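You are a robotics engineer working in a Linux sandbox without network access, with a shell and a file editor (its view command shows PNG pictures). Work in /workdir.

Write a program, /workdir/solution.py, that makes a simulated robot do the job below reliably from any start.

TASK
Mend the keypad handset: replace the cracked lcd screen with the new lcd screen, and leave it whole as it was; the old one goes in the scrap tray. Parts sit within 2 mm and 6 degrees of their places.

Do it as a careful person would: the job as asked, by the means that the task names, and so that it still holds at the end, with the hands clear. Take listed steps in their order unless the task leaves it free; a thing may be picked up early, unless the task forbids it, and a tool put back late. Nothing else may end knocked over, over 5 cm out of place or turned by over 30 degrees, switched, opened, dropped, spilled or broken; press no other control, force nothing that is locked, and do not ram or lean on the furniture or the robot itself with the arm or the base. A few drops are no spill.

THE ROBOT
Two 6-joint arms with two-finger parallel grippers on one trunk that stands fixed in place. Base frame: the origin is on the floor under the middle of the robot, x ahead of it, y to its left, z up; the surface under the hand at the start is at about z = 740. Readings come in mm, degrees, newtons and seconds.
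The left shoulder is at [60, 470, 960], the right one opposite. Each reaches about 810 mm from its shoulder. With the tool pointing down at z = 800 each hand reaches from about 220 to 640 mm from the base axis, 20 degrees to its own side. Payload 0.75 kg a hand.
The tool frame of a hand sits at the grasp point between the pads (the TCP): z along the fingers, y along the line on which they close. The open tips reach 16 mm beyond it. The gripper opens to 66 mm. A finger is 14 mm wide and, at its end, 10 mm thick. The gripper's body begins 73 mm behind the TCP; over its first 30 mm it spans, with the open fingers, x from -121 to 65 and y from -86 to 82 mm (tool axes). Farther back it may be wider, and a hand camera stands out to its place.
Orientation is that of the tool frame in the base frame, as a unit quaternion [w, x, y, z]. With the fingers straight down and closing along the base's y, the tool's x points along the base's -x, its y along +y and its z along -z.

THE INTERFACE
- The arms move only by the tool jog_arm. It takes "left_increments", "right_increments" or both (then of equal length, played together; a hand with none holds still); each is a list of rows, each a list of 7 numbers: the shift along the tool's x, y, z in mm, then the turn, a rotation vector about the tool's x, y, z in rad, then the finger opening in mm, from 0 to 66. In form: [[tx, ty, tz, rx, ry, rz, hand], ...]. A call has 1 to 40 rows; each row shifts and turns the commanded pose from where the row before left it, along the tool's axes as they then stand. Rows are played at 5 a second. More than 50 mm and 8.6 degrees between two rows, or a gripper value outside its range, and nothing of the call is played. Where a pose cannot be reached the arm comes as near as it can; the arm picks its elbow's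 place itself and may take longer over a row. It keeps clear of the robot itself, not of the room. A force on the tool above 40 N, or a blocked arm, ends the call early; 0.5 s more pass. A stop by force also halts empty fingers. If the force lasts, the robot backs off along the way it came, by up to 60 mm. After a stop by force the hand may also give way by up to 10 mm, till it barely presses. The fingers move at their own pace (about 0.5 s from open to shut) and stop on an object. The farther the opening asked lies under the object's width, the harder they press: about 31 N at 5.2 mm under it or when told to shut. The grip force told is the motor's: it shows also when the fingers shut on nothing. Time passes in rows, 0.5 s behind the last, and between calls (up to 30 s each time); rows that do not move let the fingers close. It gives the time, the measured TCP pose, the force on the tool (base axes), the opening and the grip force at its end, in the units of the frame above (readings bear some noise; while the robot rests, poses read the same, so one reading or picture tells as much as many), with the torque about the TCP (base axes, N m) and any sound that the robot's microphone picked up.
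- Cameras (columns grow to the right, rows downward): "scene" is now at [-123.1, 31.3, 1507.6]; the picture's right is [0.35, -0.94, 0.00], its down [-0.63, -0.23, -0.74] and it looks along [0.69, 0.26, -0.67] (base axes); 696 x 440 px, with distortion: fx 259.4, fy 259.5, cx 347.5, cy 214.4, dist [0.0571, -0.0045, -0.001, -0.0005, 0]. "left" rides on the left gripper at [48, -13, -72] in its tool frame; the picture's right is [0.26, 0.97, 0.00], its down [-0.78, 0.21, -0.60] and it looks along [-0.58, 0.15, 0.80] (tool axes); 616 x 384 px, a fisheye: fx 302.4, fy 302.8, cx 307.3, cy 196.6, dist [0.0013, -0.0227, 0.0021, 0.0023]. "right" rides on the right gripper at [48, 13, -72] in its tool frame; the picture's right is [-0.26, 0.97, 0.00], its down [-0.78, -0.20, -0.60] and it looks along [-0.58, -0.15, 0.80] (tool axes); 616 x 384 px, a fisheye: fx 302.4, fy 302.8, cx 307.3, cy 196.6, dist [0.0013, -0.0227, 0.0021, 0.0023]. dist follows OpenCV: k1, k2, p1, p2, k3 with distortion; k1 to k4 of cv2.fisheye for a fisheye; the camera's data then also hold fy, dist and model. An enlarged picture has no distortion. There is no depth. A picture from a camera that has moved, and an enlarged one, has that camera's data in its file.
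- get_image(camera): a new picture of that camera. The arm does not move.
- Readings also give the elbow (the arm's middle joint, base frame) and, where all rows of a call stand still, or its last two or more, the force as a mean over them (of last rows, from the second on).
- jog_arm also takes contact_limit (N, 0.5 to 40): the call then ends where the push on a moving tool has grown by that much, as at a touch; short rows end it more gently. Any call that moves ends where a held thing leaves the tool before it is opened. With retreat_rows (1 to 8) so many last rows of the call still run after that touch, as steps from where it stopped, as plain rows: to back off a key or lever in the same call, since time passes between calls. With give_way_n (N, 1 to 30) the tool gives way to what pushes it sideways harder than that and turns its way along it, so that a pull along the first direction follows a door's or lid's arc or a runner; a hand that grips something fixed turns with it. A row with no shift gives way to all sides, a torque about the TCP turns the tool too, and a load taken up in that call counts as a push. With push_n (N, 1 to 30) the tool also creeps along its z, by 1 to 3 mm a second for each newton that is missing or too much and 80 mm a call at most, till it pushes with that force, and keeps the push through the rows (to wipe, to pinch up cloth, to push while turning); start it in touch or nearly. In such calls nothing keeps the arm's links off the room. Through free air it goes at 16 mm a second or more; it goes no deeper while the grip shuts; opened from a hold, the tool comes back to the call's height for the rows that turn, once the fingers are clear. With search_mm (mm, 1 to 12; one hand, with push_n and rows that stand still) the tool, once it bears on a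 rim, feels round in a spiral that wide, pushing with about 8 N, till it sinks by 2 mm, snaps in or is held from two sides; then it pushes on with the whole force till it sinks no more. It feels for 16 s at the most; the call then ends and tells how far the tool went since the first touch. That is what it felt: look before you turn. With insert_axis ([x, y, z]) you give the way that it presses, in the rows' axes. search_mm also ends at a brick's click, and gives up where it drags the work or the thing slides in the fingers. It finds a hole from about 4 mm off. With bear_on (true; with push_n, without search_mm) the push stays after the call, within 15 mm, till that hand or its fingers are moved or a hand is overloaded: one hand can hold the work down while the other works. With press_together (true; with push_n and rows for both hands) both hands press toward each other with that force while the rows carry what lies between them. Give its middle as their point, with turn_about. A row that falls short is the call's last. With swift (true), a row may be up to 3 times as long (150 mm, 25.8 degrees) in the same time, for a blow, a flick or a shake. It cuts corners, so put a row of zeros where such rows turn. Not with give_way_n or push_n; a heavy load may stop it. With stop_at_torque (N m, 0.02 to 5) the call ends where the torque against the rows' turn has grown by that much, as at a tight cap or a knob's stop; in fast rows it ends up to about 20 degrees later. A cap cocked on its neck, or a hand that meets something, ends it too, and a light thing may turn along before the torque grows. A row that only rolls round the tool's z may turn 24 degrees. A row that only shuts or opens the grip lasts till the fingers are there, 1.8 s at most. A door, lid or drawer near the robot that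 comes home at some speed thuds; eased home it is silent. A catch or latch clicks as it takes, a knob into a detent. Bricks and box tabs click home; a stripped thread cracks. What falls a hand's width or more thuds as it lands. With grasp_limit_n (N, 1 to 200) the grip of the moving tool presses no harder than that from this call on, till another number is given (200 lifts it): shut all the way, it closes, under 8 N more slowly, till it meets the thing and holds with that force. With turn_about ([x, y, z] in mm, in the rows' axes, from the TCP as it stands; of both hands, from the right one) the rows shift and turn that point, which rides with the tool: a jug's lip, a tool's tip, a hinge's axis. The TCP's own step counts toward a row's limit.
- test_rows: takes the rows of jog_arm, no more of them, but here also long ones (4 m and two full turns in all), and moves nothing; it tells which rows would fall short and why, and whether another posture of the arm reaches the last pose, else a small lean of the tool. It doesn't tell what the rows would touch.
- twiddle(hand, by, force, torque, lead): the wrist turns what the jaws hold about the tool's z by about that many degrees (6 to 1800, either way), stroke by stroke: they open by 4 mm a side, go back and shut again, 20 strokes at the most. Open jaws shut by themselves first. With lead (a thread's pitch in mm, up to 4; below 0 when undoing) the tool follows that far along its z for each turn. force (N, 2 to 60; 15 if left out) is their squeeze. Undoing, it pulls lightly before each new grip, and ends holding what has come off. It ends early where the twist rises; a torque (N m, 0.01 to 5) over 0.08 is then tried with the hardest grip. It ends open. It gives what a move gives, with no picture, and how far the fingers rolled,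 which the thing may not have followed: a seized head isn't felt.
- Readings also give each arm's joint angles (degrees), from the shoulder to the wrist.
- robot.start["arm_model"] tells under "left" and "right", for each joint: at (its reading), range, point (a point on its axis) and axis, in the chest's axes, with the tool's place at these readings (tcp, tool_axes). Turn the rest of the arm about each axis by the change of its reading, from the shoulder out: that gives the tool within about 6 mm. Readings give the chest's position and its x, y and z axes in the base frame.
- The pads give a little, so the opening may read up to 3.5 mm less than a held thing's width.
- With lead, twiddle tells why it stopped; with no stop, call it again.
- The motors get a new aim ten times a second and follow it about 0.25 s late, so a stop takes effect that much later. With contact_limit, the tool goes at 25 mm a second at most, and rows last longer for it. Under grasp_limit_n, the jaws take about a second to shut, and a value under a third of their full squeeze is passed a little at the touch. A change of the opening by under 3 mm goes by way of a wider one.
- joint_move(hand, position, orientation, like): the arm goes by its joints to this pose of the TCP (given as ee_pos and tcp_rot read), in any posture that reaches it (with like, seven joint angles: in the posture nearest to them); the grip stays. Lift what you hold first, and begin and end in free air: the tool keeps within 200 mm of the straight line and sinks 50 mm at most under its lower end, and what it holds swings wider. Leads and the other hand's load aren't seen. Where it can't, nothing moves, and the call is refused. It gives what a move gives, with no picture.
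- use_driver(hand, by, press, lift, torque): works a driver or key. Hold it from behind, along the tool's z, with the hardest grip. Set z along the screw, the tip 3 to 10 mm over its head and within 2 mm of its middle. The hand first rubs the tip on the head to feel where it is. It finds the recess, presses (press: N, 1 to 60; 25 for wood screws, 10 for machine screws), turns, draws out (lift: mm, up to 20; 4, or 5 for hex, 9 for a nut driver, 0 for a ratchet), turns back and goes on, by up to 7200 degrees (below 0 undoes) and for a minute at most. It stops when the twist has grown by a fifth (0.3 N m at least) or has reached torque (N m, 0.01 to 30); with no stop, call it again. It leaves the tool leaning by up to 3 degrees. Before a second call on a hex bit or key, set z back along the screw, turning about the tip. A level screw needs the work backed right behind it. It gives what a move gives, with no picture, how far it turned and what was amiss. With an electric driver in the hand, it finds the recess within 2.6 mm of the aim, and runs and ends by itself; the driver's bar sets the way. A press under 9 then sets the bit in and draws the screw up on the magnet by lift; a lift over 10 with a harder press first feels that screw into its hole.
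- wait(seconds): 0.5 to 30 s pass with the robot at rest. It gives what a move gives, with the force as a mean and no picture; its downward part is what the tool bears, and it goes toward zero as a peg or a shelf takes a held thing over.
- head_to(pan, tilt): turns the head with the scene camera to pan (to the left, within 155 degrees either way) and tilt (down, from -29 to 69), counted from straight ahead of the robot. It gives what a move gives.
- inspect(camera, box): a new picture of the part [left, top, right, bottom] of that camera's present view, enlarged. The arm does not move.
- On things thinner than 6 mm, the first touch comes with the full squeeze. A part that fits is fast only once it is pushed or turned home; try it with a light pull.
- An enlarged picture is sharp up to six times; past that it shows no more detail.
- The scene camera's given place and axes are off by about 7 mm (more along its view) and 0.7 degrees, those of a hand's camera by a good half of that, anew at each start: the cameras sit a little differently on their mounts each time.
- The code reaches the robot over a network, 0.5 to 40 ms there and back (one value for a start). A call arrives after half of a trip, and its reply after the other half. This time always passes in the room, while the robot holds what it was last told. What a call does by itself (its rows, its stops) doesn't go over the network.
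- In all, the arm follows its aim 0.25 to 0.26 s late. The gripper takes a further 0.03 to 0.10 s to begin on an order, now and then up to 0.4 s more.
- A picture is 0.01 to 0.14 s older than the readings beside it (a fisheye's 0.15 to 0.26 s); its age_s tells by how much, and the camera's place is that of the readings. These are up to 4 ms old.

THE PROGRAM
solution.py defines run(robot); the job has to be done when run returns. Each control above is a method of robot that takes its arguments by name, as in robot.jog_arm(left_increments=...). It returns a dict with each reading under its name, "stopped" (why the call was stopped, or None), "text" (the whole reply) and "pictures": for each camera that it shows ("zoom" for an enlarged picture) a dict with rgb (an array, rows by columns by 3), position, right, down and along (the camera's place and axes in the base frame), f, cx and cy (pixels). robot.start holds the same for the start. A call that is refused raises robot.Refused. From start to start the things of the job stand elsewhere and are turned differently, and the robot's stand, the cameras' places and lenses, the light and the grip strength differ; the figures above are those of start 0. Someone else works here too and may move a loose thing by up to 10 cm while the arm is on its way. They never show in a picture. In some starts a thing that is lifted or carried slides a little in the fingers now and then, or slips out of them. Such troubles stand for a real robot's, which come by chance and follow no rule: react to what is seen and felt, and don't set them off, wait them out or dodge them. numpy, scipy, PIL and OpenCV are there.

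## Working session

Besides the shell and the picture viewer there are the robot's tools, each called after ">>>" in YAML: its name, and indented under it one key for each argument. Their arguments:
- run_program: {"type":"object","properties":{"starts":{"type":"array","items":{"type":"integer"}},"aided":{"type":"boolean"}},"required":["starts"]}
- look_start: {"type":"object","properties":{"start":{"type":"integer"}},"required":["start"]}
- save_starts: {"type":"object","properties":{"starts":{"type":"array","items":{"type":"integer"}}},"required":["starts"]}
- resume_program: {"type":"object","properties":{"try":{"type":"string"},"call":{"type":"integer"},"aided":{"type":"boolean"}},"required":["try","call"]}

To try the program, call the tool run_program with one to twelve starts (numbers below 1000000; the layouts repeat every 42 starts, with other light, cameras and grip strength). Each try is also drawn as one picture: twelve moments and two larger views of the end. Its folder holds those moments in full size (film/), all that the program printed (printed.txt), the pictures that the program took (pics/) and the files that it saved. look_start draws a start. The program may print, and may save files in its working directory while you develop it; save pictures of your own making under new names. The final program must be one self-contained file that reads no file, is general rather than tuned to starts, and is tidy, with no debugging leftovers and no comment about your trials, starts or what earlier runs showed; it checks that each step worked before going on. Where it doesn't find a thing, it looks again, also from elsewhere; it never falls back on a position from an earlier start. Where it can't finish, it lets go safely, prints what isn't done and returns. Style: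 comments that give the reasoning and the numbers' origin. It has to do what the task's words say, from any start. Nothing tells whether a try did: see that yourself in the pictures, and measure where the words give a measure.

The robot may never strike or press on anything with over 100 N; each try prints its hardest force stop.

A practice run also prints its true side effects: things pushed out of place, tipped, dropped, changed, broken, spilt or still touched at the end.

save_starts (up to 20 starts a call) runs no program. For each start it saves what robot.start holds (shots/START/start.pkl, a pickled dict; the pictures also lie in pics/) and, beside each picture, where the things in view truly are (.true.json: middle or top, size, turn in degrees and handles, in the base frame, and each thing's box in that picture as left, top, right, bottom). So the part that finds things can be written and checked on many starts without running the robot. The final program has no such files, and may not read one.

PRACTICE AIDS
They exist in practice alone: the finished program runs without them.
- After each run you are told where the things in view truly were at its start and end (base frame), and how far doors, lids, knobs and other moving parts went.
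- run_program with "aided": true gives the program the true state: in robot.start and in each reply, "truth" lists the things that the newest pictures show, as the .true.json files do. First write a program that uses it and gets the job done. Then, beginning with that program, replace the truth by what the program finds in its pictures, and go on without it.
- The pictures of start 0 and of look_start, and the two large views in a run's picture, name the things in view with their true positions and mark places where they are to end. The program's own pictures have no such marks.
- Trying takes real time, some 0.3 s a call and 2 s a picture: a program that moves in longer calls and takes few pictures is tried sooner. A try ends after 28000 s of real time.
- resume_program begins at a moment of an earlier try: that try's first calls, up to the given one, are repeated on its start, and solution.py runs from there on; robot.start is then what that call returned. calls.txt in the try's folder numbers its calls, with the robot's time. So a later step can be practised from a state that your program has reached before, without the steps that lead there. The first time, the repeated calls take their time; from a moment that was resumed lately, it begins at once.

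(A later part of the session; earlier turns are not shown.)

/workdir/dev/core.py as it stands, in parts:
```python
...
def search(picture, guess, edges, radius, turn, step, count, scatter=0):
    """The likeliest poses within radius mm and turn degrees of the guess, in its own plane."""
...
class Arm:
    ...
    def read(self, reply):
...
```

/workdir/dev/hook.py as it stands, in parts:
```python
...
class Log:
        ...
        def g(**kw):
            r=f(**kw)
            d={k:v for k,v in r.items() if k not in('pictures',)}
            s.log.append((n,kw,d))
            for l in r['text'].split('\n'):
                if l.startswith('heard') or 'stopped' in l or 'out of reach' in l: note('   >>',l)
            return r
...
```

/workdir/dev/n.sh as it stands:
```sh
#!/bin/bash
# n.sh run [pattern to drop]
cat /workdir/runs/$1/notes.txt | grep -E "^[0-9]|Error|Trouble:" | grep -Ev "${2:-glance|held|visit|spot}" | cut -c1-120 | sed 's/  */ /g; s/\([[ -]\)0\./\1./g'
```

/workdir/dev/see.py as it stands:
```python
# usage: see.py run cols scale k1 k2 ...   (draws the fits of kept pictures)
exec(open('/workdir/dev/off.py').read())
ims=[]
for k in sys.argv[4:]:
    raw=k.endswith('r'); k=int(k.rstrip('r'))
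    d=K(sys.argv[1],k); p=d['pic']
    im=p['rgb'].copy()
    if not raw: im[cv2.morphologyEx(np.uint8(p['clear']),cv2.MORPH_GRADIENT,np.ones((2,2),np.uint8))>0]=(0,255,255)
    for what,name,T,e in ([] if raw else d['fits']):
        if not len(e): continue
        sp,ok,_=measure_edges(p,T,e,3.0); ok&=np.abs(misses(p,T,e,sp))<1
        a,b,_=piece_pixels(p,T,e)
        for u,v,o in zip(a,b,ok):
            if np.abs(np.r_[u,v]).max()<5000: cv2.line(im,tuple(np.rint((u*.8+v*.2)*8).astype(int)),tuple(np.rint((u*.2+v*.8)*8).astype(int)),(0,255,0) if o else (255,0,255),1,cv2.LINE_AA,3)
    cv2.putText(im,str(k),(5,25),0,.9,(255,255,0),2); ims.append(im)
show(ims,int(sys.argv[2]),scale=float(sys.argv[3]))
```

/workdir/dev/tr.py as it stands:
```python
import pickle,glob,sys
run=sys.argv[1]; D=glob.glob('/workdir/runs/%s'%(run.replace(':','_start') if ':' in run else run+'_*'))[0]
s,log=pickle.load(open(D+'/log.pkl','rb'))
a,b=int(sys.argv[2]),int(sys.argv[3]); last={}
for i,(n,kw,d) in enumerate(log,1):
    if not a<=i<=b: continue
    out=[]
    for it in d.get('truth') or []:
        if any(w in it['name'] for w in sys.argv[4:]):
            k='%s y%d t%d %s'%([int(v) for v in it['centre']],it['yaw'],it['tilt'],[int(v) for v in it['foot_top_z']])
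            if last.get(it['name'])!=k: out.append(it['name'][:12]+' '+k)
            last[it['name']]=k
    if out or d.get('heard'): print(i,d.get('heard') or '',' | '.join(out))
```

>>> run_program:
  starts: [129,128,131,132,133,134,135,136]
  aided: true

```text
start 129: the program ran to its end; ended at 712 s after 412 calls; force stops 0; side effects: none; picture: runs/048_start129/film.png
truly, at the start (base frame, mm): new lcd screen middle [408.0, -206.0, 755.0], turned -91.0 degrees; keypad phone middle [465.0, -100.0, 767.0], turned -90.0 degrees; keypad middle [437.0, -100.0, 774.0], turned -90.0 degrees; phone front middle [465.0, -100.0, 772.0], turned -90.0 degrees; cracked lcd screen middle [489.0, -100.0, 772.0], turned -90.0 degrees; scrap top [402.0, 105.0, 744.0], turned -87.0 degrees; scrap tray middle [402.0, 105.0, 751.0], turned -87.0 degrees; spare screen board middle [451.0, -235.0, 750.0], turned -91.0 degrees; phone holder middle [465.0, -100.0, 753.0], turned -90.0 degrees
truly, at the end (base frame, mm): new lcd screen middle [489.0, -100.0, 772.0], turned -90.0 degrees; keypad phone middle [465.0, -100.0, 767.0], turned -90.0 degrees; keypad middle [437.0, -100.0, 774.0], turned -90.0 degrees; screen bezel middle [489.0, -100.0, 773.0], turned 90.0 degrees; phone front middle [465.0, -100.0, 772.0], turned -90.0 degrees; cracked lcd screen middle [402.0, 106.0, 746.0], turned -32.0 degrees; scrap top [402.0, 105.0, 744.0], turned -87.0 degrees; spare screen board middle [451.0, -235.0, 750.0], turned -91.0 degrees; folded blue t-shirt middle [505.0, 496.0, 769.0], turned -89.0 degrees; folded blue t-shirt middle [511.0, 488.0, 749.0], turned -91.0 degrees; scrap tray middle [402.0, 105.0, 751.0], turned -87.0 degrees;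 replacement screen middle [405.0, -583.0, 754.0], turned -90.0 degrees; phone holder middle [465.0, -100.0, 753.0], turned -90.0 degrees; purple phone middle [405.0, -675.0, 757.0], turned -90.0 degrees; pressure plate middle [565.0, -583.0, 757.0], turned -90.0 degrees
calls 412 downs 3 stirs 2 lands 34 ['260 bezel is no longer where it was', '302 bezel is not fast in its seat', '331 bezel is not fast in its seat'] injected 5

start 128: the program ran to its end; ended at 792 s after 430 calls; force stops 3, the hardest at 42 N; side effects: none; picture: runs/048_start128/film.png
truly, at the start (base frame, mm): new lcd screen middle [298.0, -186.0, 755.0], turned -107.0 degrees; keypad phone middle [365.0, -50.0, 767.0], turned -90.0 degrees; keypad middle [337.0, -50.0, 774.0], turned -90.0 degrees; phone front middle [365.0, -50.0, 772.0], turned -90.0 degrees; cracked lcd screen middle [389.0, -50.0, 772.0], turned -90.0 degrees; scrap top [403.0, 137.0, 744.0], turned -127.0 degrees; spare screen board middle [332.0, -225.0, 750.0], turned -107.0 degrees; phone holder middle [365.0, -50.0, 753.0], turned -90.0 degrees; scrap tray middle [403.0, 137.0, 751.0], turned -127.0 degrees; keypad phone leaflet middle [700.0, -173.0, 873.0], turned -73.0 degrees; replacement screen middle [305.0, -533.0, 754.0], turned -90.0 degrees; pressure plate middle [465.0, -533.0, 757.0], turned -90.0 degrees
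truly, at the end (base frame, mm): new lcd screen middle [389.0, -51.0, 772.0], turned -90.0 degrees; keypad phone middle [365.0, -50.0, 767.0], turned -90.0 degrees; keypad middle [337.0, -50.0, 774.0], turned -90.0 degrees; screen bezel middle [389.0, -50.0, 773.0], turned -90.0 degrees; phone front middle [365.0, -50.0, 772.0], turned -90.0 degrees; cracked lcd screen middle [402.0, 135.0, 746.0], turned -46.0 degrees; scrap top [404.0, 137.0, 744.0], turned -127.0 degrees; spare screen board middle [335.0, -232.0, 750.0], turned -109.0 degrees; folded blue t-shirt middle [405.0, 546.0, 769.0], turned -89.0 degrees; replacement screen middle [305.0, -533.0, 754.0], turned -90.0 degrees; folded blue t-shirt middle [411.0, 538.0, 749.0], turned -91.0 degrees; scrap tray middle [404.0, 137.0, 751.0], turned -127.0 degrees; pressure plate middle [465.0, -533.0, 757.0], turned -90.0 degrees; phone holder middle [365.0, -50.0, 753.0], turned -90.0 degrees; purple phone middle [305.0, -625.0, 757.0], turned -90.0 degrees; phone board middle [385.0, -625.0, 746.0], turned -90.0 degrees
calls 430 downs 3 stirs 3 lands 34 ['49 right arm was stopped: stopped in row 11 (right hand): the force on', '58 right arm was stopped: stopped in row 9 (right hand): the force on ', '67 right arm was stopped: stopped in row 9 (right hand): the force on ', '286 fingers do not get down beside the bezel', '299 fingers do not get down beside the bezel'] injected 5

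start 131: the program ran to its end; ended at 2582 s after 927 calls; force stops 0; side effects: none; picture: runs/048_start131/film.png
truly, at the start (base frame, mm): new lcd screen middle [374.0, -130.0, 755.0], turned -70.0 degrees; keypad phone middle [365.0, 50.0, 767.0], turned -90.0 degrees; keypad middle [337.0, 50.0, 774.0], turned -90.0 degrees; phone front middle [365.0, 50.0, 772.0], turned -90.0 degrees; cracked lcd screen middle [389.0, 50.0, 772.0], turned -90.0 degrees; scrap top [365.0, 198.0, 744.0], turned -130.0 degrees; scrap tray middle [365.0, 198.0, 751.0], turned -130.0 degrees; spare screen board middle [425.0, -141.0, 750.0], turned -70.0 degrees; phone holder middle [365.0, 50.0, 753.0], turned -90.0 degrees; keypad phone leaflet middle [676.0, 100.0, 873.0], turned -85.0 degrees
truly, at the end (base frame, mm): new lcd screen middle [389.0, 50.0, 772.0], turned -90.0 degrees; keypad phone middle [365.0, 50.0, 767.0], turned -90.0 degrees; keypad middle [337.0, 50.0, 774.0], turned -90.0 degrees; screen bezel middle [228.0, -186.0, 742.0], turned -85.0 degrees; phone front middle [365.0, -28.0, 744.0], turned -90.0 degrees; cracked lcd screen middle [366.0, 199.0, 746.0], turned -128.0 degrees; scrap top [365.0, 198.0, 744.0], turned -130.0 degrees; replacement screen middle [305.0, -433.0, 754.0], turned -90.0 degrees; scrap tray middle [365.0, 198.0, 751.0], turned -130.0 degrees; pressure plate middle [465.0, -433.0, 757.0], turned -90.0 degrees; purple phone middle [305.0, -525.0, 757.0], turned -90.0 degrees; phone board middle [385.0, -525.0, 746.0], turned -90.0 degrees; spare screen board middle [425.0, -141.0, 750.0], turned -70.0 degrees; foam pad middle [465.0, -525.0, 755.0], turned -90.0 degrees; phone holder middle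 [365.0, 50.0, 753.0], turned -90.0 degrees; bed pad middle [305.0, -617.0, 755.0], turned -90.0 degrees
Stopped, because the bezel was not found.
Not done: seat the bezel.
Not done: seat the front.
calls 927 downs 1 stirs 0 lands 14 ['49 fingers do not get down beside the front', '62 fingers do not get down beside the front', '75 fingers do not get down beside the front', '256 right arm was stopped: out of reach', "310 hand's camera does not find the bezel"] injected 4

start 132: the program ran to its end; ended at 1145 s after 614 calls; force stops 5, the hardest at 42 N; side effects: none; picture: runs/048_start132/film.png
truly, at the start (base frame, mm): new lcd screen middle [321.0, -147.0, 755.0], turned -76.0 degrees; keypad phone middle [365.0, 0.0, 767.0], turned -90.0 degrees; keypad middle [337.0, 0.0, 774.0], turned -90.0 degrees; phone front middle [365.0, 0.0, 772.0], turned -90.0 degrees; cracked lcd screen middle [389.0, 0.0, 772.0], turned -90.0 degrees; scrap top [323.0, 161.0, 744.0], turned -68.0 degrees; scrap tray middle [323.0, 161.0, 751.0], turned -68.0 degrees; phone holder middle [365.0, 0.0, 753.0], turned -90.0 degrees; spare screen board middle [371.0, -163.0, 750.0], turned -76.0 degrees; keypad phone leaflet middle [635.0, -46.0, 873.0], turned -86.0 degrees
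truly, at the end (base frame, mm): new lcd screen middle [389.0, 0.0, 772.0], turned -90.0 degrees; keypad phone middle [365.0, 0.0, 767.0], turned -90.0 degrees; keypad middle [337.0, 0.0, 774.0], turned -90.0 degrees; screen bezel middle [389.0, 0.0, 773.0], turned -89.0 degrees; phone front middle [365.0, 0.0, 772.0], turned -90.0 degrees; cracked lcd screen middle [323.0, 160.0, 746.0], turned -142.0 degrees; scrap top [323.0, 161.0, 744.0], turned -68.0 degrees; replacement screen middle [305.0, -483.0, 754.0], turned -90.0 degrees; scrap tray middle [323.0, 161.0, 751.0], turned -68.0 degrees; pressure plate middle [465.0, -483.0, 757.0], turned -90.0 degrees; spare screen board middle [404.0, -129.0, 750.0], turned -76.0 degrees; purple phone middle [305.0, -575.0, 757.0], turned -90.0 degrees; folded blue t-shirt middle [405.0, 596.0, 769.0], turned -89.0 degrees; phone board middle [385.0, -575.0, 746.0], turned -90.0 degrees; folded blue t-shirt middle [411.0, 588.0, 749.0], turned -91.0 degrees; foam pad middle [465.0, -575.0, 755.0], turned -90.0 degrees
calls 614 downs 5 stirs 5 lands 58 ['310 fingers do not get down beside the front', '325 fingers do not get down beside the front', '339 fingers do not get down beside the front', '366 right arm was stopped: stopped in row 7 (right hand): the force on', '384 right arm was stopped: stopped in row 1 (right hand): the force on'] injected 4

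start 133: the program ran to its end; ended at 909 s after 486 calls; force stops 6, the hardest at 40 N; side effects: none; picture: runs/048_start133/film.png
truly, at the start (base frame, mm): new lcd screen middle [393.0, -171.0, 755.0], turned -79.0 degrees; keypad middle [387.0, 0.0, 774.0], turned -90.0 degrees; phone front middle [415.0, 0.0, 772.0], turned -90.0 degrees; cracked lcd screen middle [439.0, 0.0, 772.0], turned -90.0 degrees; scrap top [361.0, 173.0, 744.0], turned -92.0 degrees; spare screen board middle [442.0, -190.0, 750.0], turned -79.0 degrees; phone holder middle [415.0, 0.0, 753.0], turned -90.0 degrees; scrap tray middle [361.0, 173.0, 751.0], turned -92.0 degrees; replacement screen middle [355.0, -483.0, 754.0], turned -90.0 degrees
truly, at the end (base frame, mm): new lcd screen middle [439.0, 0.0, 772.0], turned -90.0 degrees; keypad phone middle [415.0, 0.0, 767.0], turned -90.0 degrees; keypad middle [387.0, 0.0, 774.0], turned -90.0 degrees; screen bezel middle [439.0, 0.0, 773.0], turned -90.0 degrees; phone front middle [415.0, 0.0, 772.0], turned -90.0 degrees; cracked lcd screen middle [360.0, 176.0, 746.0], turned 45.0 degrees; scrap top [361.0, 173.0, 744.0], turned -92.0 degrees; replacement screen middle [355.0, -483.0, 754.0], turned -90.0 degrees; scrap tray middle [361.0, 173.0, 751.0], turned -92.0 degrees; purple phone middle [355.0, -575.0, 757.0], turned -90.0 degrees; spare screen board middle [484.0, -168.0, 750.0], turned -74.0 degrees; pressure plate middle [515.0, -483.0, 757.0], turned -90.0 degrees; phone board middle [435.0, -575.0, 746.0], turned -90.0 degrees; folded blue t-shirt middle [455.0, 596.0, 769.0], turned -89.0 degrees; folded blue t-shirt middle [461.0, 588.0, 749.0], turned -91.0 degrees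; foam pad middle [515.0, -575.0, 755.0], turned -90.0 degrees
calls 486 downs 3 stirs 3 lands 45 ['47 right arm was stopped: stopped in row 10 (right hand): the force on', '57 right arm was stopped: stopped in row 10 (right hand): the force on', '71 right arm was stopped: stopped in row 11 (right hand): the force on', '106 right arm was stopped: stopped in row 10 (right hand): the force o', '123 right arm was stopped: stopped in row 7 (right hand): the force on'] injected 2

start 134: the program ran to its end; ended at 1387 s after 720 calls; force stops 3, the hardest at 40 N; side effects: none; picture: runs/048_start134/film.png
truly, at the start (base frame, mm): new lcd screen middle [472.0, -186.0, 755.0], turned -84.0 degrees; keypad middle [437.0, -50.0, 774.0], turned -90.0 degrees; phone front middle [465.0, -50.0, 772.0], turned -90.0 degrees; cracked lcd screen middle [489.0, -50.0, 772.0], turned -90.0 degrees; scrap top [480.0, 140.0, 744.0], turned -66.0 degrees; scrap tray middle [480.0, 140.0, 751.0], turned -66.0 degrees; phone holder middle [465.0, -50.0, 753.0], turned -90.0 degrees; spare screen board middle [519.0, -209.0, 750.0], turned -84.0 degrees; replacement screen middle [405.0, -533.0, 754.0], turned -90.0 degrees
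truly, at the end (base frame, mm): new lcd screen middle [490.0, -50.0, 772.0], turned -90.0 degrees; keypad phone middle [465.0, -50.0, 767.0], turned -90.0 degrees; keypad middle [437.0, -50.0, 774.0], turned -90.0 degrees; screen bezel middle [489.0, -50.0, 773.0], turned -90.0 degrees; phone front middle [465.0, -50.0, 772.0], turned -90.0 degrees; cracked lcd screen middle [482.0, 143.0, 746.0], turned -36.0 degrees; scrap top [482.0, 141.0, 744.0], turned -66.0 degrees; replacement screen middle [405.0, -533.0, 754.0], turned -90.0 degrees; spare screen board middle [518.0, -213.0, 750.0], turned -83.0 degrees; scrap tray middle [482.0, 141.0, 751.0], turned -66.0 degrees; folded blue t-shirt middle [505.0, 546.0, 769.0], turned -89.0 degrees; folded blue t-shirt middle [511.0, 538.0, 749.0], turned -91.0 degrees; purple phone middle [405.0, -625.0, 757.0], turned -90.0 degrees; pressure plate middle [565.0, -533.0, 757.0], turned -90.0 degrees; phone holder middle [465.0, -50.0, 753.0], turned -90.0 degrees; phone board middle [485.0, -625.0, 746.0], turned -90.0 degrees
calls 720 downs 5 stirs 5 lands 76 ['325 fingers did not get hold of the front', '338 fingers did not get hold of the front', '351 fingers did not get hold of the front', '382 fingers do not get down beside the front', '395 right arm was stopped: stopped in row 11 (right hand): the force o'] injected 6

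start 135: the program ran to its end; ended at 654 s after 337 calls; force stops 0; side effects: none; picture: runs/048_start135/film.png
truly, at the start (base frame, mm): new lcd screen middle [322.0, -175.0, 755.0], turned -81.0 degrees; keypad phone middle [365.0, 0.0, 767.0], turned -90.0 degrees; keypad middle [337.0, 0.0, 774.0], turned -90.0 degrees; phone front middle [365.0, 0.0, 772.0], turned -90.0 degrees; cracked lcd screen middle [389.0, 0.0, 772.0], turned -90.0 degrees; scrap top [316.0, 139.0, 744.0], turned -112.0 degrees; scrap tray middle [316.0, 139.0, 751.0], turned -112.0 degrees; spare screen board middle [370.0, -196.0, 750.0], turned -81.0 degrees; phone holder middle [365.0, 0.0, 753.0], turned -90.0 degrees; keypad phone leaflet middle [636.0, -29.0, 873.0], turned -105.0 degrees; replacement screen middle [305.0, -483.0, 754.0], turned -90.0 degrees; pressure plate middle [465.0, -483.0, 757.0], turned -90.0 degrees
truly, at the end (base frame, mm): new lcd screen middle [389.0, 0.0, 772.0], turned -90.0 degrees; keypad phone middle [365.0, 0.0, 767.0], turned -90.0 degrees; keypad middle [337.0, 0.0, 774.0], turned -90.0 degrees; screen bezel middle [389.0, 0.0, 773.0], turned -90.0 degrees; phone front middle [365.0, 0.0, 772.0], turned -90.0 degrees; cracked lcd screen middle [314.0, 141.0, 746.0], turned -146.0 degrees; scrap top [316.0, 139.0, 744.0], turned -112.0 degrees; replacement screen middle [305.0, -483.0, 754.0], turned -90.0 degrees; spare screen board middle [370.0, -196.0, 750.0], turned -81.0 degrees; scrap tray middle [316.0, 139.0, 751.0], turned -112.0 degrees; pressure plate middle [465.0, -483.0, 757.0], turned -90.0 degrees; purple phone middle [305.0, -575.0, 757.0], turned -90.0 degrees; phone board middle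 [385.0, -575.0, 746.0], turned -90.0 degrees; folded blue t-shirt middle [405.0, 596.0, 769.0], turned -89.0 degrees; folded blue t-shirt middle [411.0, 588.0, 749.0], turned -91.0 degrees; foam pad middle [465.0, -575.0, 755.0], turned -90.0 degrees
calls 337 downs 3 stirs 2 lands 24 ['188 right arm was stopped: stopped in row 7 (right hand): the held thi'] injected 3

start 136: the program ran to its end; ended at 556 s after 286 calls; force stops 0; side effects: none; picture: runs/048_start136/film.png
truly, at the start (base frame, mm): new lcd screen middle [333.0, -230.0, 755.0], turned -108.0 degrees; keypad phone middle [365.0, -100.0, 767.0], turned -90.0 degrees; keypad middle [337.0, -100.0, 774.0], turned -90.0 degrees; phone front middle [365.0, -100.0, 772.0], turned -90.0 degrees; cracked lcd screen middle [389.0, -100.0, 772.0], turned -90.0 degrees; scrap top [382.0, 98.0, 744.0], turned -75.0 degrees; spare screen board middle [366.0, -270.0, 750.0], turned -108.0 degrees; phone holder middle [365.0, -100.0, 753.0], turned -90.0 degrees; scrap tray middle [382.0, 98.0, 751.0], turned -75.0 degrees; pressure plate middle [465.0, -583.0, 757.0], turned -90.0 degrees; replacement screen middle [305.0, -583.0, 754.0], turned -90.0 degrees; keypad phone leaflet middle [696.0, -87.0, 873.0], turned -95.0 degrees
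truly, at the end (base frame, mm): new lcd screen middle [389.0, -100.0, 772.0], turned -90.0 degrees; keypad phone middle [365.0, -100.0, 767.0], turned -90.0 degrees; keypad middle [337.0, -100.0, 774.0], turned -90.0 degrees; screen bezel middle [389.0, -100.0, 773.0], turned -90.0 degrees; phone front middle [365.0, -100.0, 772.0], turned -90.0 degrees; cracked lcd screen middle [379.0, 72.0, 755.0], turned -32.0 degrees; scrap top [382.0, 98.0, 744.0], turned -75.0 degrees; spare screen board middle [366.0, -270.0, 750.0], turned -108.0 degrees; folded blue t-shirt middle [405.0, 496.0, 769.0], turned -89.0 degrees; folded blue t-shirt middle [411.0, 488.0, 749.0], turned -91.0 degrees; phone holder middle [365.0, -100.0, 753.0], turned -90.0 degrees; replacement screen middle [305.0, -583.0, 754.0], turned -90.0 degrees; scrap tray middle [382.0, 98.0, 751.0], turned -75.0 degrees; pressure plate middle [465.0, -583.0, 757.0], turned -90.0 degrees; purple phone middle [305.0, -675.0, 757.0], turned -90.0 degrees; phone board middle [385.0, -675.0, 746.0], turned -90.0 degrees
calls 286 downs 3 stirs 4 lands 18 ['187 right arm was stopped: stopped in row 7 (right hand): the held thi'] injected 4
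```

```bash
cd /workdir; python3 - <<'E'
import glob,re,collections
c=collections.Counter(); n=0
for D in sorted(glob.glob('runs/0[34]*_start*')):
    if D<'runs/031' or D[5:8] in('044','045','046'): continue
    try: L=open(D+'/notes.txt').read().split('\n')
    except: continue
    n+=1; step=''
    for l in L:
        if '=====' in l: step=' '.join(l.split()[2:])
        if 'TROUBLE' in l and ('left the tool' in l or 'between the fingers' in l): c[step]+=1
print(n,c)
E
g(){ dev/n.sh 048_start$1 "glance|spot|held|land|lying" | awk -v a=$2 -v b=$3 '$1>=a && $1<=b' | grep -E "found|chose|TROUBLE|drag|beside \[|gripped|DROP|aside" | cut -c1-80 | awk '/beside \[/{n++;last=$3" "$4" "$5;next} {if(n){printf "  %dx beside %s\n",n,last;n=0} print}'; }; g 133 30 175; python3 dev/tr.py 048:133 30 175 "front" "spare" | awk '{k=$5$6$7$8$9; if(k!=p[$2])print; p[$2]=k}' | head -24
```

```text
87 Counter({'seat bezel': 18, 'park bezel': 9, 'scrap cracked screen': 7, 'seat new screen': 7, 'seat front': 1})
30 gripped [-1.20 .39 .41 .01 .31 .04] 49.6
33 DROP front
34 TROUBLE drop (injected)
40 k10 found front 66/72+17 [37.41 -181.51 -13.56 22.13 1.75 15.30]
40 chose right (0, 0) 0 [9.40 .00] True 273
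42 chose right (0, 0) 4 [8.70 .00] True 297
47 TROUBLE the right arm was stopped: stopped in row 10 (right hand): the force 
50 chose right (0, 10) 4 [8.70 .00] True 315
52 chose right (0, 10) 4 [8.70 .00] True 307
57 TROUBLE the right arm was stopped: stopped in row 10 (right hand): the force 
60 chose right (0, -10) 4 [8.70 .00] True 315
63 chose right (0, -10) 0 [9.40 .00] True 283
65 chose right (0, -10) 4 [8.70 .00] True 307
71 TROUBLE the right arm was stopped: stopped in row 11 (right hand): the force 
77 chose right (0, 0) 4 [8.70 .00] True 345
79 chose right (0, 10) 2 [6.20 .00] True 273
81 chose right (0, 10) -28 [8.10 .00] True 116
84 chose right (0, 10) 4 [1.80 .00] True 70
86 drag [48.30 12.94 .00]
94 k22 found front 88/93+26 [72.97 -161.71 -15.53 11.13 4.95 22.46]
94 chose right (0, 0) 4 [-1.30 .00] True 0
96 chose right (0, 0) 4 [-1.30 .00] True -8
  1x beside [2.21 .06 15.85]
106 TROUBLE the right arm was stopped: stopped in row 10 (right hand): the force
109 chose right (0, 10) 4 [-1.30 .00] True 10
111 chose right (0, 10) 4 [-1.30 .00] True 2
113 chose right (0, 10) 4 [-1.30 .00] True 2
  1x beside [-2.32 -.85 16.24]
123 TROUBLE the right arm was stopped: stopped in row 7 (right hand): the force 
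126 chose right (0, -10) 4 [-1.30 .00] True 10
128 chose right (0, -10) 4 [-1.30 .00] True 2
130 chose right (0, -10) 4 [-1.30 .00] True 2
132 chose right (0, -10) 4 [-1.30 .00] True 2
  1x beside [1.83 1.63 15.31]
142 TROUBLE the right arm was stopped: stopped in row 11 (right hand): the force
145 chose right (0, 0) 4 [-1.30 .00] True 40
147 chose right (0, 0) 4 [-1.30 .00] True 32
147 drag [.00 50.00 .00]
155 k36 found front 75/91+17 [106.96 -121.44 -17.67 -2.17 7.78 18.27]
155 chose right (0, 0) 14 [-.50 .00] True 2
157 chose right (0, 0) 14 [-.50 .00] True 2
  1x beside [.70 .56 .10]
165 gripped [-1.40 -.78 .30 -.65 .05 -.01] 49.2
30  phone front [415, 0, 772] y-90 t0 [768, 777] | spare screen [442, -190, 750] y-79 t0 [740, 760]
31 pop phone front [416, 1, 781] y-90 t0 [777, 786]
32  phone front [415, 2, 795] y-90 t0 [791, 800]
33  phone front [439, -182, 759] y-74 t23 [745, 774]
46  phone front [441, -181, 759] y-74 t23 [745, 773] | spare screen [443, -188, 750] y-79 t0 [740, 760]
47  phone front [442, -180, 759] y-74 t23 [745, 773] | spare screen [444, -187, 750] y-79 t0 [740, 760]
48  phone front [442, -181, 759] y-74 t23 [745, 773] | spare screen [445, -188, 750] y-79 t0 [740, 760]
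49  phone front [442, -181, 759] y-75 t23 [745, 773]
53  phone front [442, -181, 759] y-74 t23 [745, 773]
54  phone front [444, -180, 759] y-74 t23 [745, 773] | spare screen [447, -187, 750] y-78 t0 [740, 760]
56  phone front [459, -182, 759] y-77 t23 [745, 772] | spare screen [462, -188, 750] y-80 t0 [740, 760]
57  phone front [459, -181, 758] y-77 t23 [745, 772]
58  phone front [459, -182, 759] y-77 t23 [744, 773] | spare screen [462, -188, 750] y-80 t1 [739, 761]
59  phone front [459, -182, 759] y-77 t23 [745, 772] | spare screen [462, -188, 750] y-80 t0 [740, 760]
67  phone front [460, -180, 759] y-76 t23 [745, 772] | spare screen [463, -187, 750] y-80 t0 [740, 760]
69  phone front [463, -174, 758] y-73 t23 [745, 772] | spare screen [466, -180, 750] y-76 t0 [740, 760]
70  phone front [462, -175, 758] y-73 t23 [745, 772]
71  phone front [461, -175, 758] y-74 t22 [745, 772]
72  phone front [461, -175, 758] y-73 t22 [744, 772] | spare screen [466, -180, 750] y-76 t1 [739, 761]
73  phone front [461, -175, 758] y-74 t22 [745, 772] | spare screen [466, -180, 750] y-76 t0 [740, 760]
89  phone front [462, -174, 759] y-74 t11 [750, 769]
90  phone front [482, -162, 756] y-67 t13 [745, 768] | spare screen [467, -179, 750] y-76 t0 [740, 760]
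91  phone front [482, -162, 757] y-67 t12 [745, 769]
98  phone front [482, -162, 756] y-67 t12 [744, 769]
```

```bash
cd /workdir; cat > dev/g.sh <<'E'
#!/bin/bash
# g.sh run from to : story of loose parts
/workdir/dev/n.sh $1 "spot|glance|held [a-z ]*[0-9]|land|lying" | awk -v a=$2 -v b=$3 '$1>=a && $1<=b' | grep -E "found|chose|TROUBLE|drag|beside \[|gripped|DROP|aside|turn over|swing" | cut -c1-78 | awk '/beside \[/{n++;last=$3" "$4" "$5;next} /chose/{c=$0;next} {if(c){print c;c=""} if(n){printf "  %dx beside %s\n",n,last;n=0} print}'
E
chmod +x dev/g.sh; dev/g.sh 048_start131 30 100; echo ...; dev/g.sh 048_start131 225 330; python3 dev/tr.py 048:131 225 330 "bezel" | awk '{k=$5$6$7$8$9; if(k!=p[$2])print; p[$2]=k}' | tail -8; grep "out of reach," runs/048_start131/notes.txt | head -3 | cut -c1-200
```

```text
32 DROP front
33 TROUBLE drop (injected)
39 k9 found front 86/97+23 [2.92 -45.38 -14.28 31.02 .87 -.04]
41 chose right (0, 0) -2 [2.90 .00] True -2
  2x beside [.35 .25 4.35]
49 TROUBLE the fingers do not get down beside the front
54 chose right (0, 10) 4 [2.40 .00] True 2
  2x beside [.81 .26 4.59]
62 TROUBLE the fingers do not get down beside the front
67 chose right (0, -10) -6 [4.30 .00] True 12
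  2x beside [.95 1.39 3.27]
75 TROUBLE the fingers do not get down beside the front
83 chose right (0, 0) -2 [3.80 .00] True 46
83 drag [-.00 -50.00 .00]
91 k23 found front 93/93+28 [2.10 -81.51 -25.11 .22 1.08 -.11]
...
225 chose right (0, 0) 24 [2.40 .00] True 12
  1x beside [-.79 -.00 -.57]
233 gripped [.57 -.27 .09 .08 .19 .08] 34.8
255 chose right (0, 0) 24 [3.30 .00] True 12
256 TROUBLE the right arm was stopped: out of reach
259 chose right (0, -10) 22 [3.10 .00] True 28
263 k62 found bezel 55/55+40 [-127.97 -245.91 -27.78 -.73 -.05 5.05]
263 chose right (0, -10) 22 [3.10 .00] True 20
273 k65 found bezel 40/55+11 [-112.81 -249.37 -34.57 -2.69 5.65 7.81]
273 chose right (0, -10) 22 [3.10 .00] True 20
278 k67 found bezel 55/55+21 [-117.41 -244.46 -30.06 -.91 .12 4.76]
278 chose right (0, -10) 22 [3.10 .00] True 20
283 k69 found bezel 55/55+30 [-126.26 -245.18 -28.03 -.88 -.13 4.98]
283 chose right (0, -10) 22 [3.10 .00] True 20
293 k72 found bezel 40/55+13 [-112.86 -249.09 -34.08 -3.02 5.78 7.78]
293 chose right (0, -10) 22 [3.10 .00] True 20
298 k74 found bezel 54/54+24 [-121.04 -241.19 -28.79 -1.29 -.05 4.79]
298 chose right (0, -10) 22 [3.10 .00] True 20
308 k77 found bezel 46/55+0 [-113.06 -247.56 -28.63 -2.85 25.69 1.77]
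308 chose right (0, -10) 22 [3.10 .00] True 20
310 TROUBLE the hand's camera does not find the bezel
313 chose right (0, -10) 22 [3.10 .00] True 20
318 k80 found bezel 35/43+14 [-113.38 -244.93 -34.99 5.40 .97 4.91]
318 chose right (0, -10) 22 [3.10 .00] True 20
323 k82 found bezel 64/64+12 [-125.79 -243.02 -28.00 -.67 -.01 4.91]
255  screen bezel [257, -97, 742] y-90 t0 [740, 745]
256  screen bezel [228, -186, 742] y-85 t0 [740, 745]
256      >> right hand out of reach, approached as far as the arm can: row 6 (row 6: the arm would meet the robot's body; short by 7.0 mm and 0.0 degrees)
367      >> right hand out of reach, approached as far as the arm can: row 4 (row 4: the arm would meet the robot's body; short by 12.0 mm and 6.0 degrees)
502      >> right hand out of reach, approached as far as the arm can: row 3 (row 3: the arm would meet the robot's body; short by 6.0 mm and 3.0 degrees)
```

```bash
cd /workdir; dev/g.sh 048_start132 290 470 | head -40; echo; dev/g.sh 048_start128 30 110 | head -20; echo; dev/g.sh 048_start128 262 345 | head -20
```

```text
293 DROP front
294 TROUBLE drop (injected)
300 k71 found front 81/85+22 [10.50 -152.08 -16.94 14.22 1.68 15.00]
302 chose right (0, 0) 0 [.90 -12.00] False 261
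  2x beside [2.18 -.39 7.85]
310 TROUBLE the fingers do not get down beside the front
317 chose right (0, -10) 0 [.90 -12.00] False 272
  2x beside [.77 -.33 7.81]
325 TROUBLE the fingers do not get down beside the front
331 chose right (0, 10) 0 [.80 -12.00] False 269
  2x beside [.74 -1.36 8.10]
339 TROUBLE the fingers do not get down beside the front
347 chose right (0, 0) 0 [.90 -12.00] False 300
347 drag [.00 50.00 .00]
356 k86 found front 74/77+21 [26.64 -132.49 -21.94 13.55 -.04 16.14]
358 chose right (0, 0) 6 [-1.20 .00] True -6
366 TROUBLE the right arm was stopped: stopped in row 7 (right hand): the forc
375 chose right (0, -10) 4 [-1.30 .00] True 2
384 TROUBLE the right arm was stopped: stopped in row 1 (right hand): the forc
390 chose right (0, 10) 8 [.80 .00] True 6
394 TROUBLE the right arm was stopped: stopped in row 11 (right hand): the for
399 chose right (0, 0) 6 [.60 .00] True 34
399 drag [12.94 48.30 .00]
409 k97 found front 95/99+24 [44.34 -102.33 -16.51 13.93 2.73 16.37]
411 chose right (0, 0) 6 [-.10 .00] True -6
417 TROUBLE the right arm was stopped: stopped in row 11 (right hand): the for
427 chose right (0, -10) 4 [-1.10 .00] True 10
432 TROUBLE the right arm was stopped: stopped in row 11 (right hand): the for
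438 chose right (0, 10) 8 [-1.00 .00] True 6
  2x beside [-2.03 5.37 7.94]
449 TROUBLE the fingers do not get down beside the front
456 chose right (0, 0) 6 [-1.20 .00] True 34
456 drag [35.36 35.36 .00]
466 k109 found front 60/76+16 [67.30 -94.44 -23.54 -2.86 -.13 16.48]

  2x beside [.59 -.05 .12]
34 gripped [.07 -.63 -.29 -.05 .14 -.13] 49.0
38 DROP front
39 TROUBLE drop (injected)
45 k11 found front 73/86+17 [-27.23 -166.09 -14.19 21.55 -.18 -9.89]
47 chose right (0, 0) 4 [1.20 .00] True 28
49 TROUBLE the right arm was stopped: stopped in row 11 (right hand): the forc
54 chose right (0, 10) 4 [.70 .00] True 30
58 TROUBLE the right arm was stopped: stopped in row 9 (right hand): the force
63 chose right (0, -10) 4 [2.20 .00] True 30
67 TROUBLE the right arm was stopped: stopped in row 9 (right hand): the force
75 chose right (0, 0) 4 [2.50 .00] True 60
75 drag [48.30 -12.94 .00]
84 k18 found front 103/108+26 [14.77 -171.62 -18.74 1.02 3.77 -13.99]
86 chose right (0, 0) 4 [-1.30 .00] True -8
  1x beside [-.79 -.18 -.73]
94 gripped [.95 1.64 -.01 .29 -.32 .12] 49.2

278 chose right (0, 0) 0 [3.10 .00] True 7
  2x beside [-1.68 -.02 2.62]
286 TROUBLE the fingers do not get down beside the bezel
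291 chose right (0, 10) -2 [3.00 .00] True 8
  2x beside [.18 .17 3.17]
299 TROUBLE the fingers do not get down beside the bezel
304 chose right (0, -10) 0 [2.90 .00] True 11
  2x beside [.36 -.82 2.71]
313 TROUBLE the fingers do not get down beside the bezel
318 chose right (0, 0) 0 [3.10 .00] True 46
318 drag [50.00 .00 .00]
328 k75 found bezel 67/67+19 [60.58 -91.70 -30.44 .16 .30 -22.47]
330 chose right (0, 0) 4 [1.60 .00] True -8
  2x beside [.93 .48 -.47]
340 gripped [-.27 -.53 .01 .14 .40 -.09] 39.9
344 DROP bezel
345 TROUBLE drop (injected)
```

```bash
cd /workdir; python3 - <<'E'
import glob,re,numpy as np
Z=[]
for D in sorted(glob.glob('runs/03[13-7]*_start*')):
    for l in open(D+'/notes.txt'):
        m=re.search(r' land \[(\S+) (\S+) (\S+)',l)
        if m: Z.append(float(m[3]))
Z=np.array(Z); print(len(Z),np.percentile(Z,[0,1,50,99,99.9,100]))
E
dev/n.sh 048_start131 "spot|glance" | awk '$1>=250 && $1<=275' | cut -c1-100;  python3 dev/see.py 048:131 4 0.5 60 61 62 63
```

```text
913 [-2.46    -1.3752   0.01     1.7332   2.96544  4.68   ]
253 k59 lying new screen 71/71+6 [23.26 .27 -.06 .02 .12 -.18]
253 ===== seat bezel
253 chose right (0, 0) 24 [3.30 .00] True 12
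255 k60 lying bezel 67/67+9 [-94.49 -155.69 -29.20 -.15 -.84 -.40]
255 chose right (0, 0) 24 [3.30 .00] True 12
256 >> right hand out of reach, approached as far as the arm can: row 6 (row 6: the arm would meet t
256 TROUBLE the right arm was stopped: out of reach
256 ===== seat bezel
259 chose right (0, -10) 22 [3.10 .00] True 28
261 k61 lying bezel 8/54+-5 [-63.59 -186.05 -21.59 -15.55 -1.01 1.03]
263 k62 found bezel 55/55+40 [-127.97 -245.91 -27.78 -.73 -.05 5.05]
263 chose right (0, -10) 22 [3.10 .00] True 20
265 k63 lying bezel 10/55+0 [-122.27 -262.48 -27.96 -.57 12.51 4.61]
268 k64 seek bezel 0/0+0 [-198.59 -211.01 85.55 111.82 92.54 34.68]
273 k65 found bezel 40/55+11 [-112.81 -249.37 -34.57 -2.69 5.65 7.81]
273 chose right (0, -10) 22 [3.10 .00] True 20
275 k66 lying bezel 20/67+-5 [-115.26 -245.48 -34.35 -1.21 -7.85 3.79]
```

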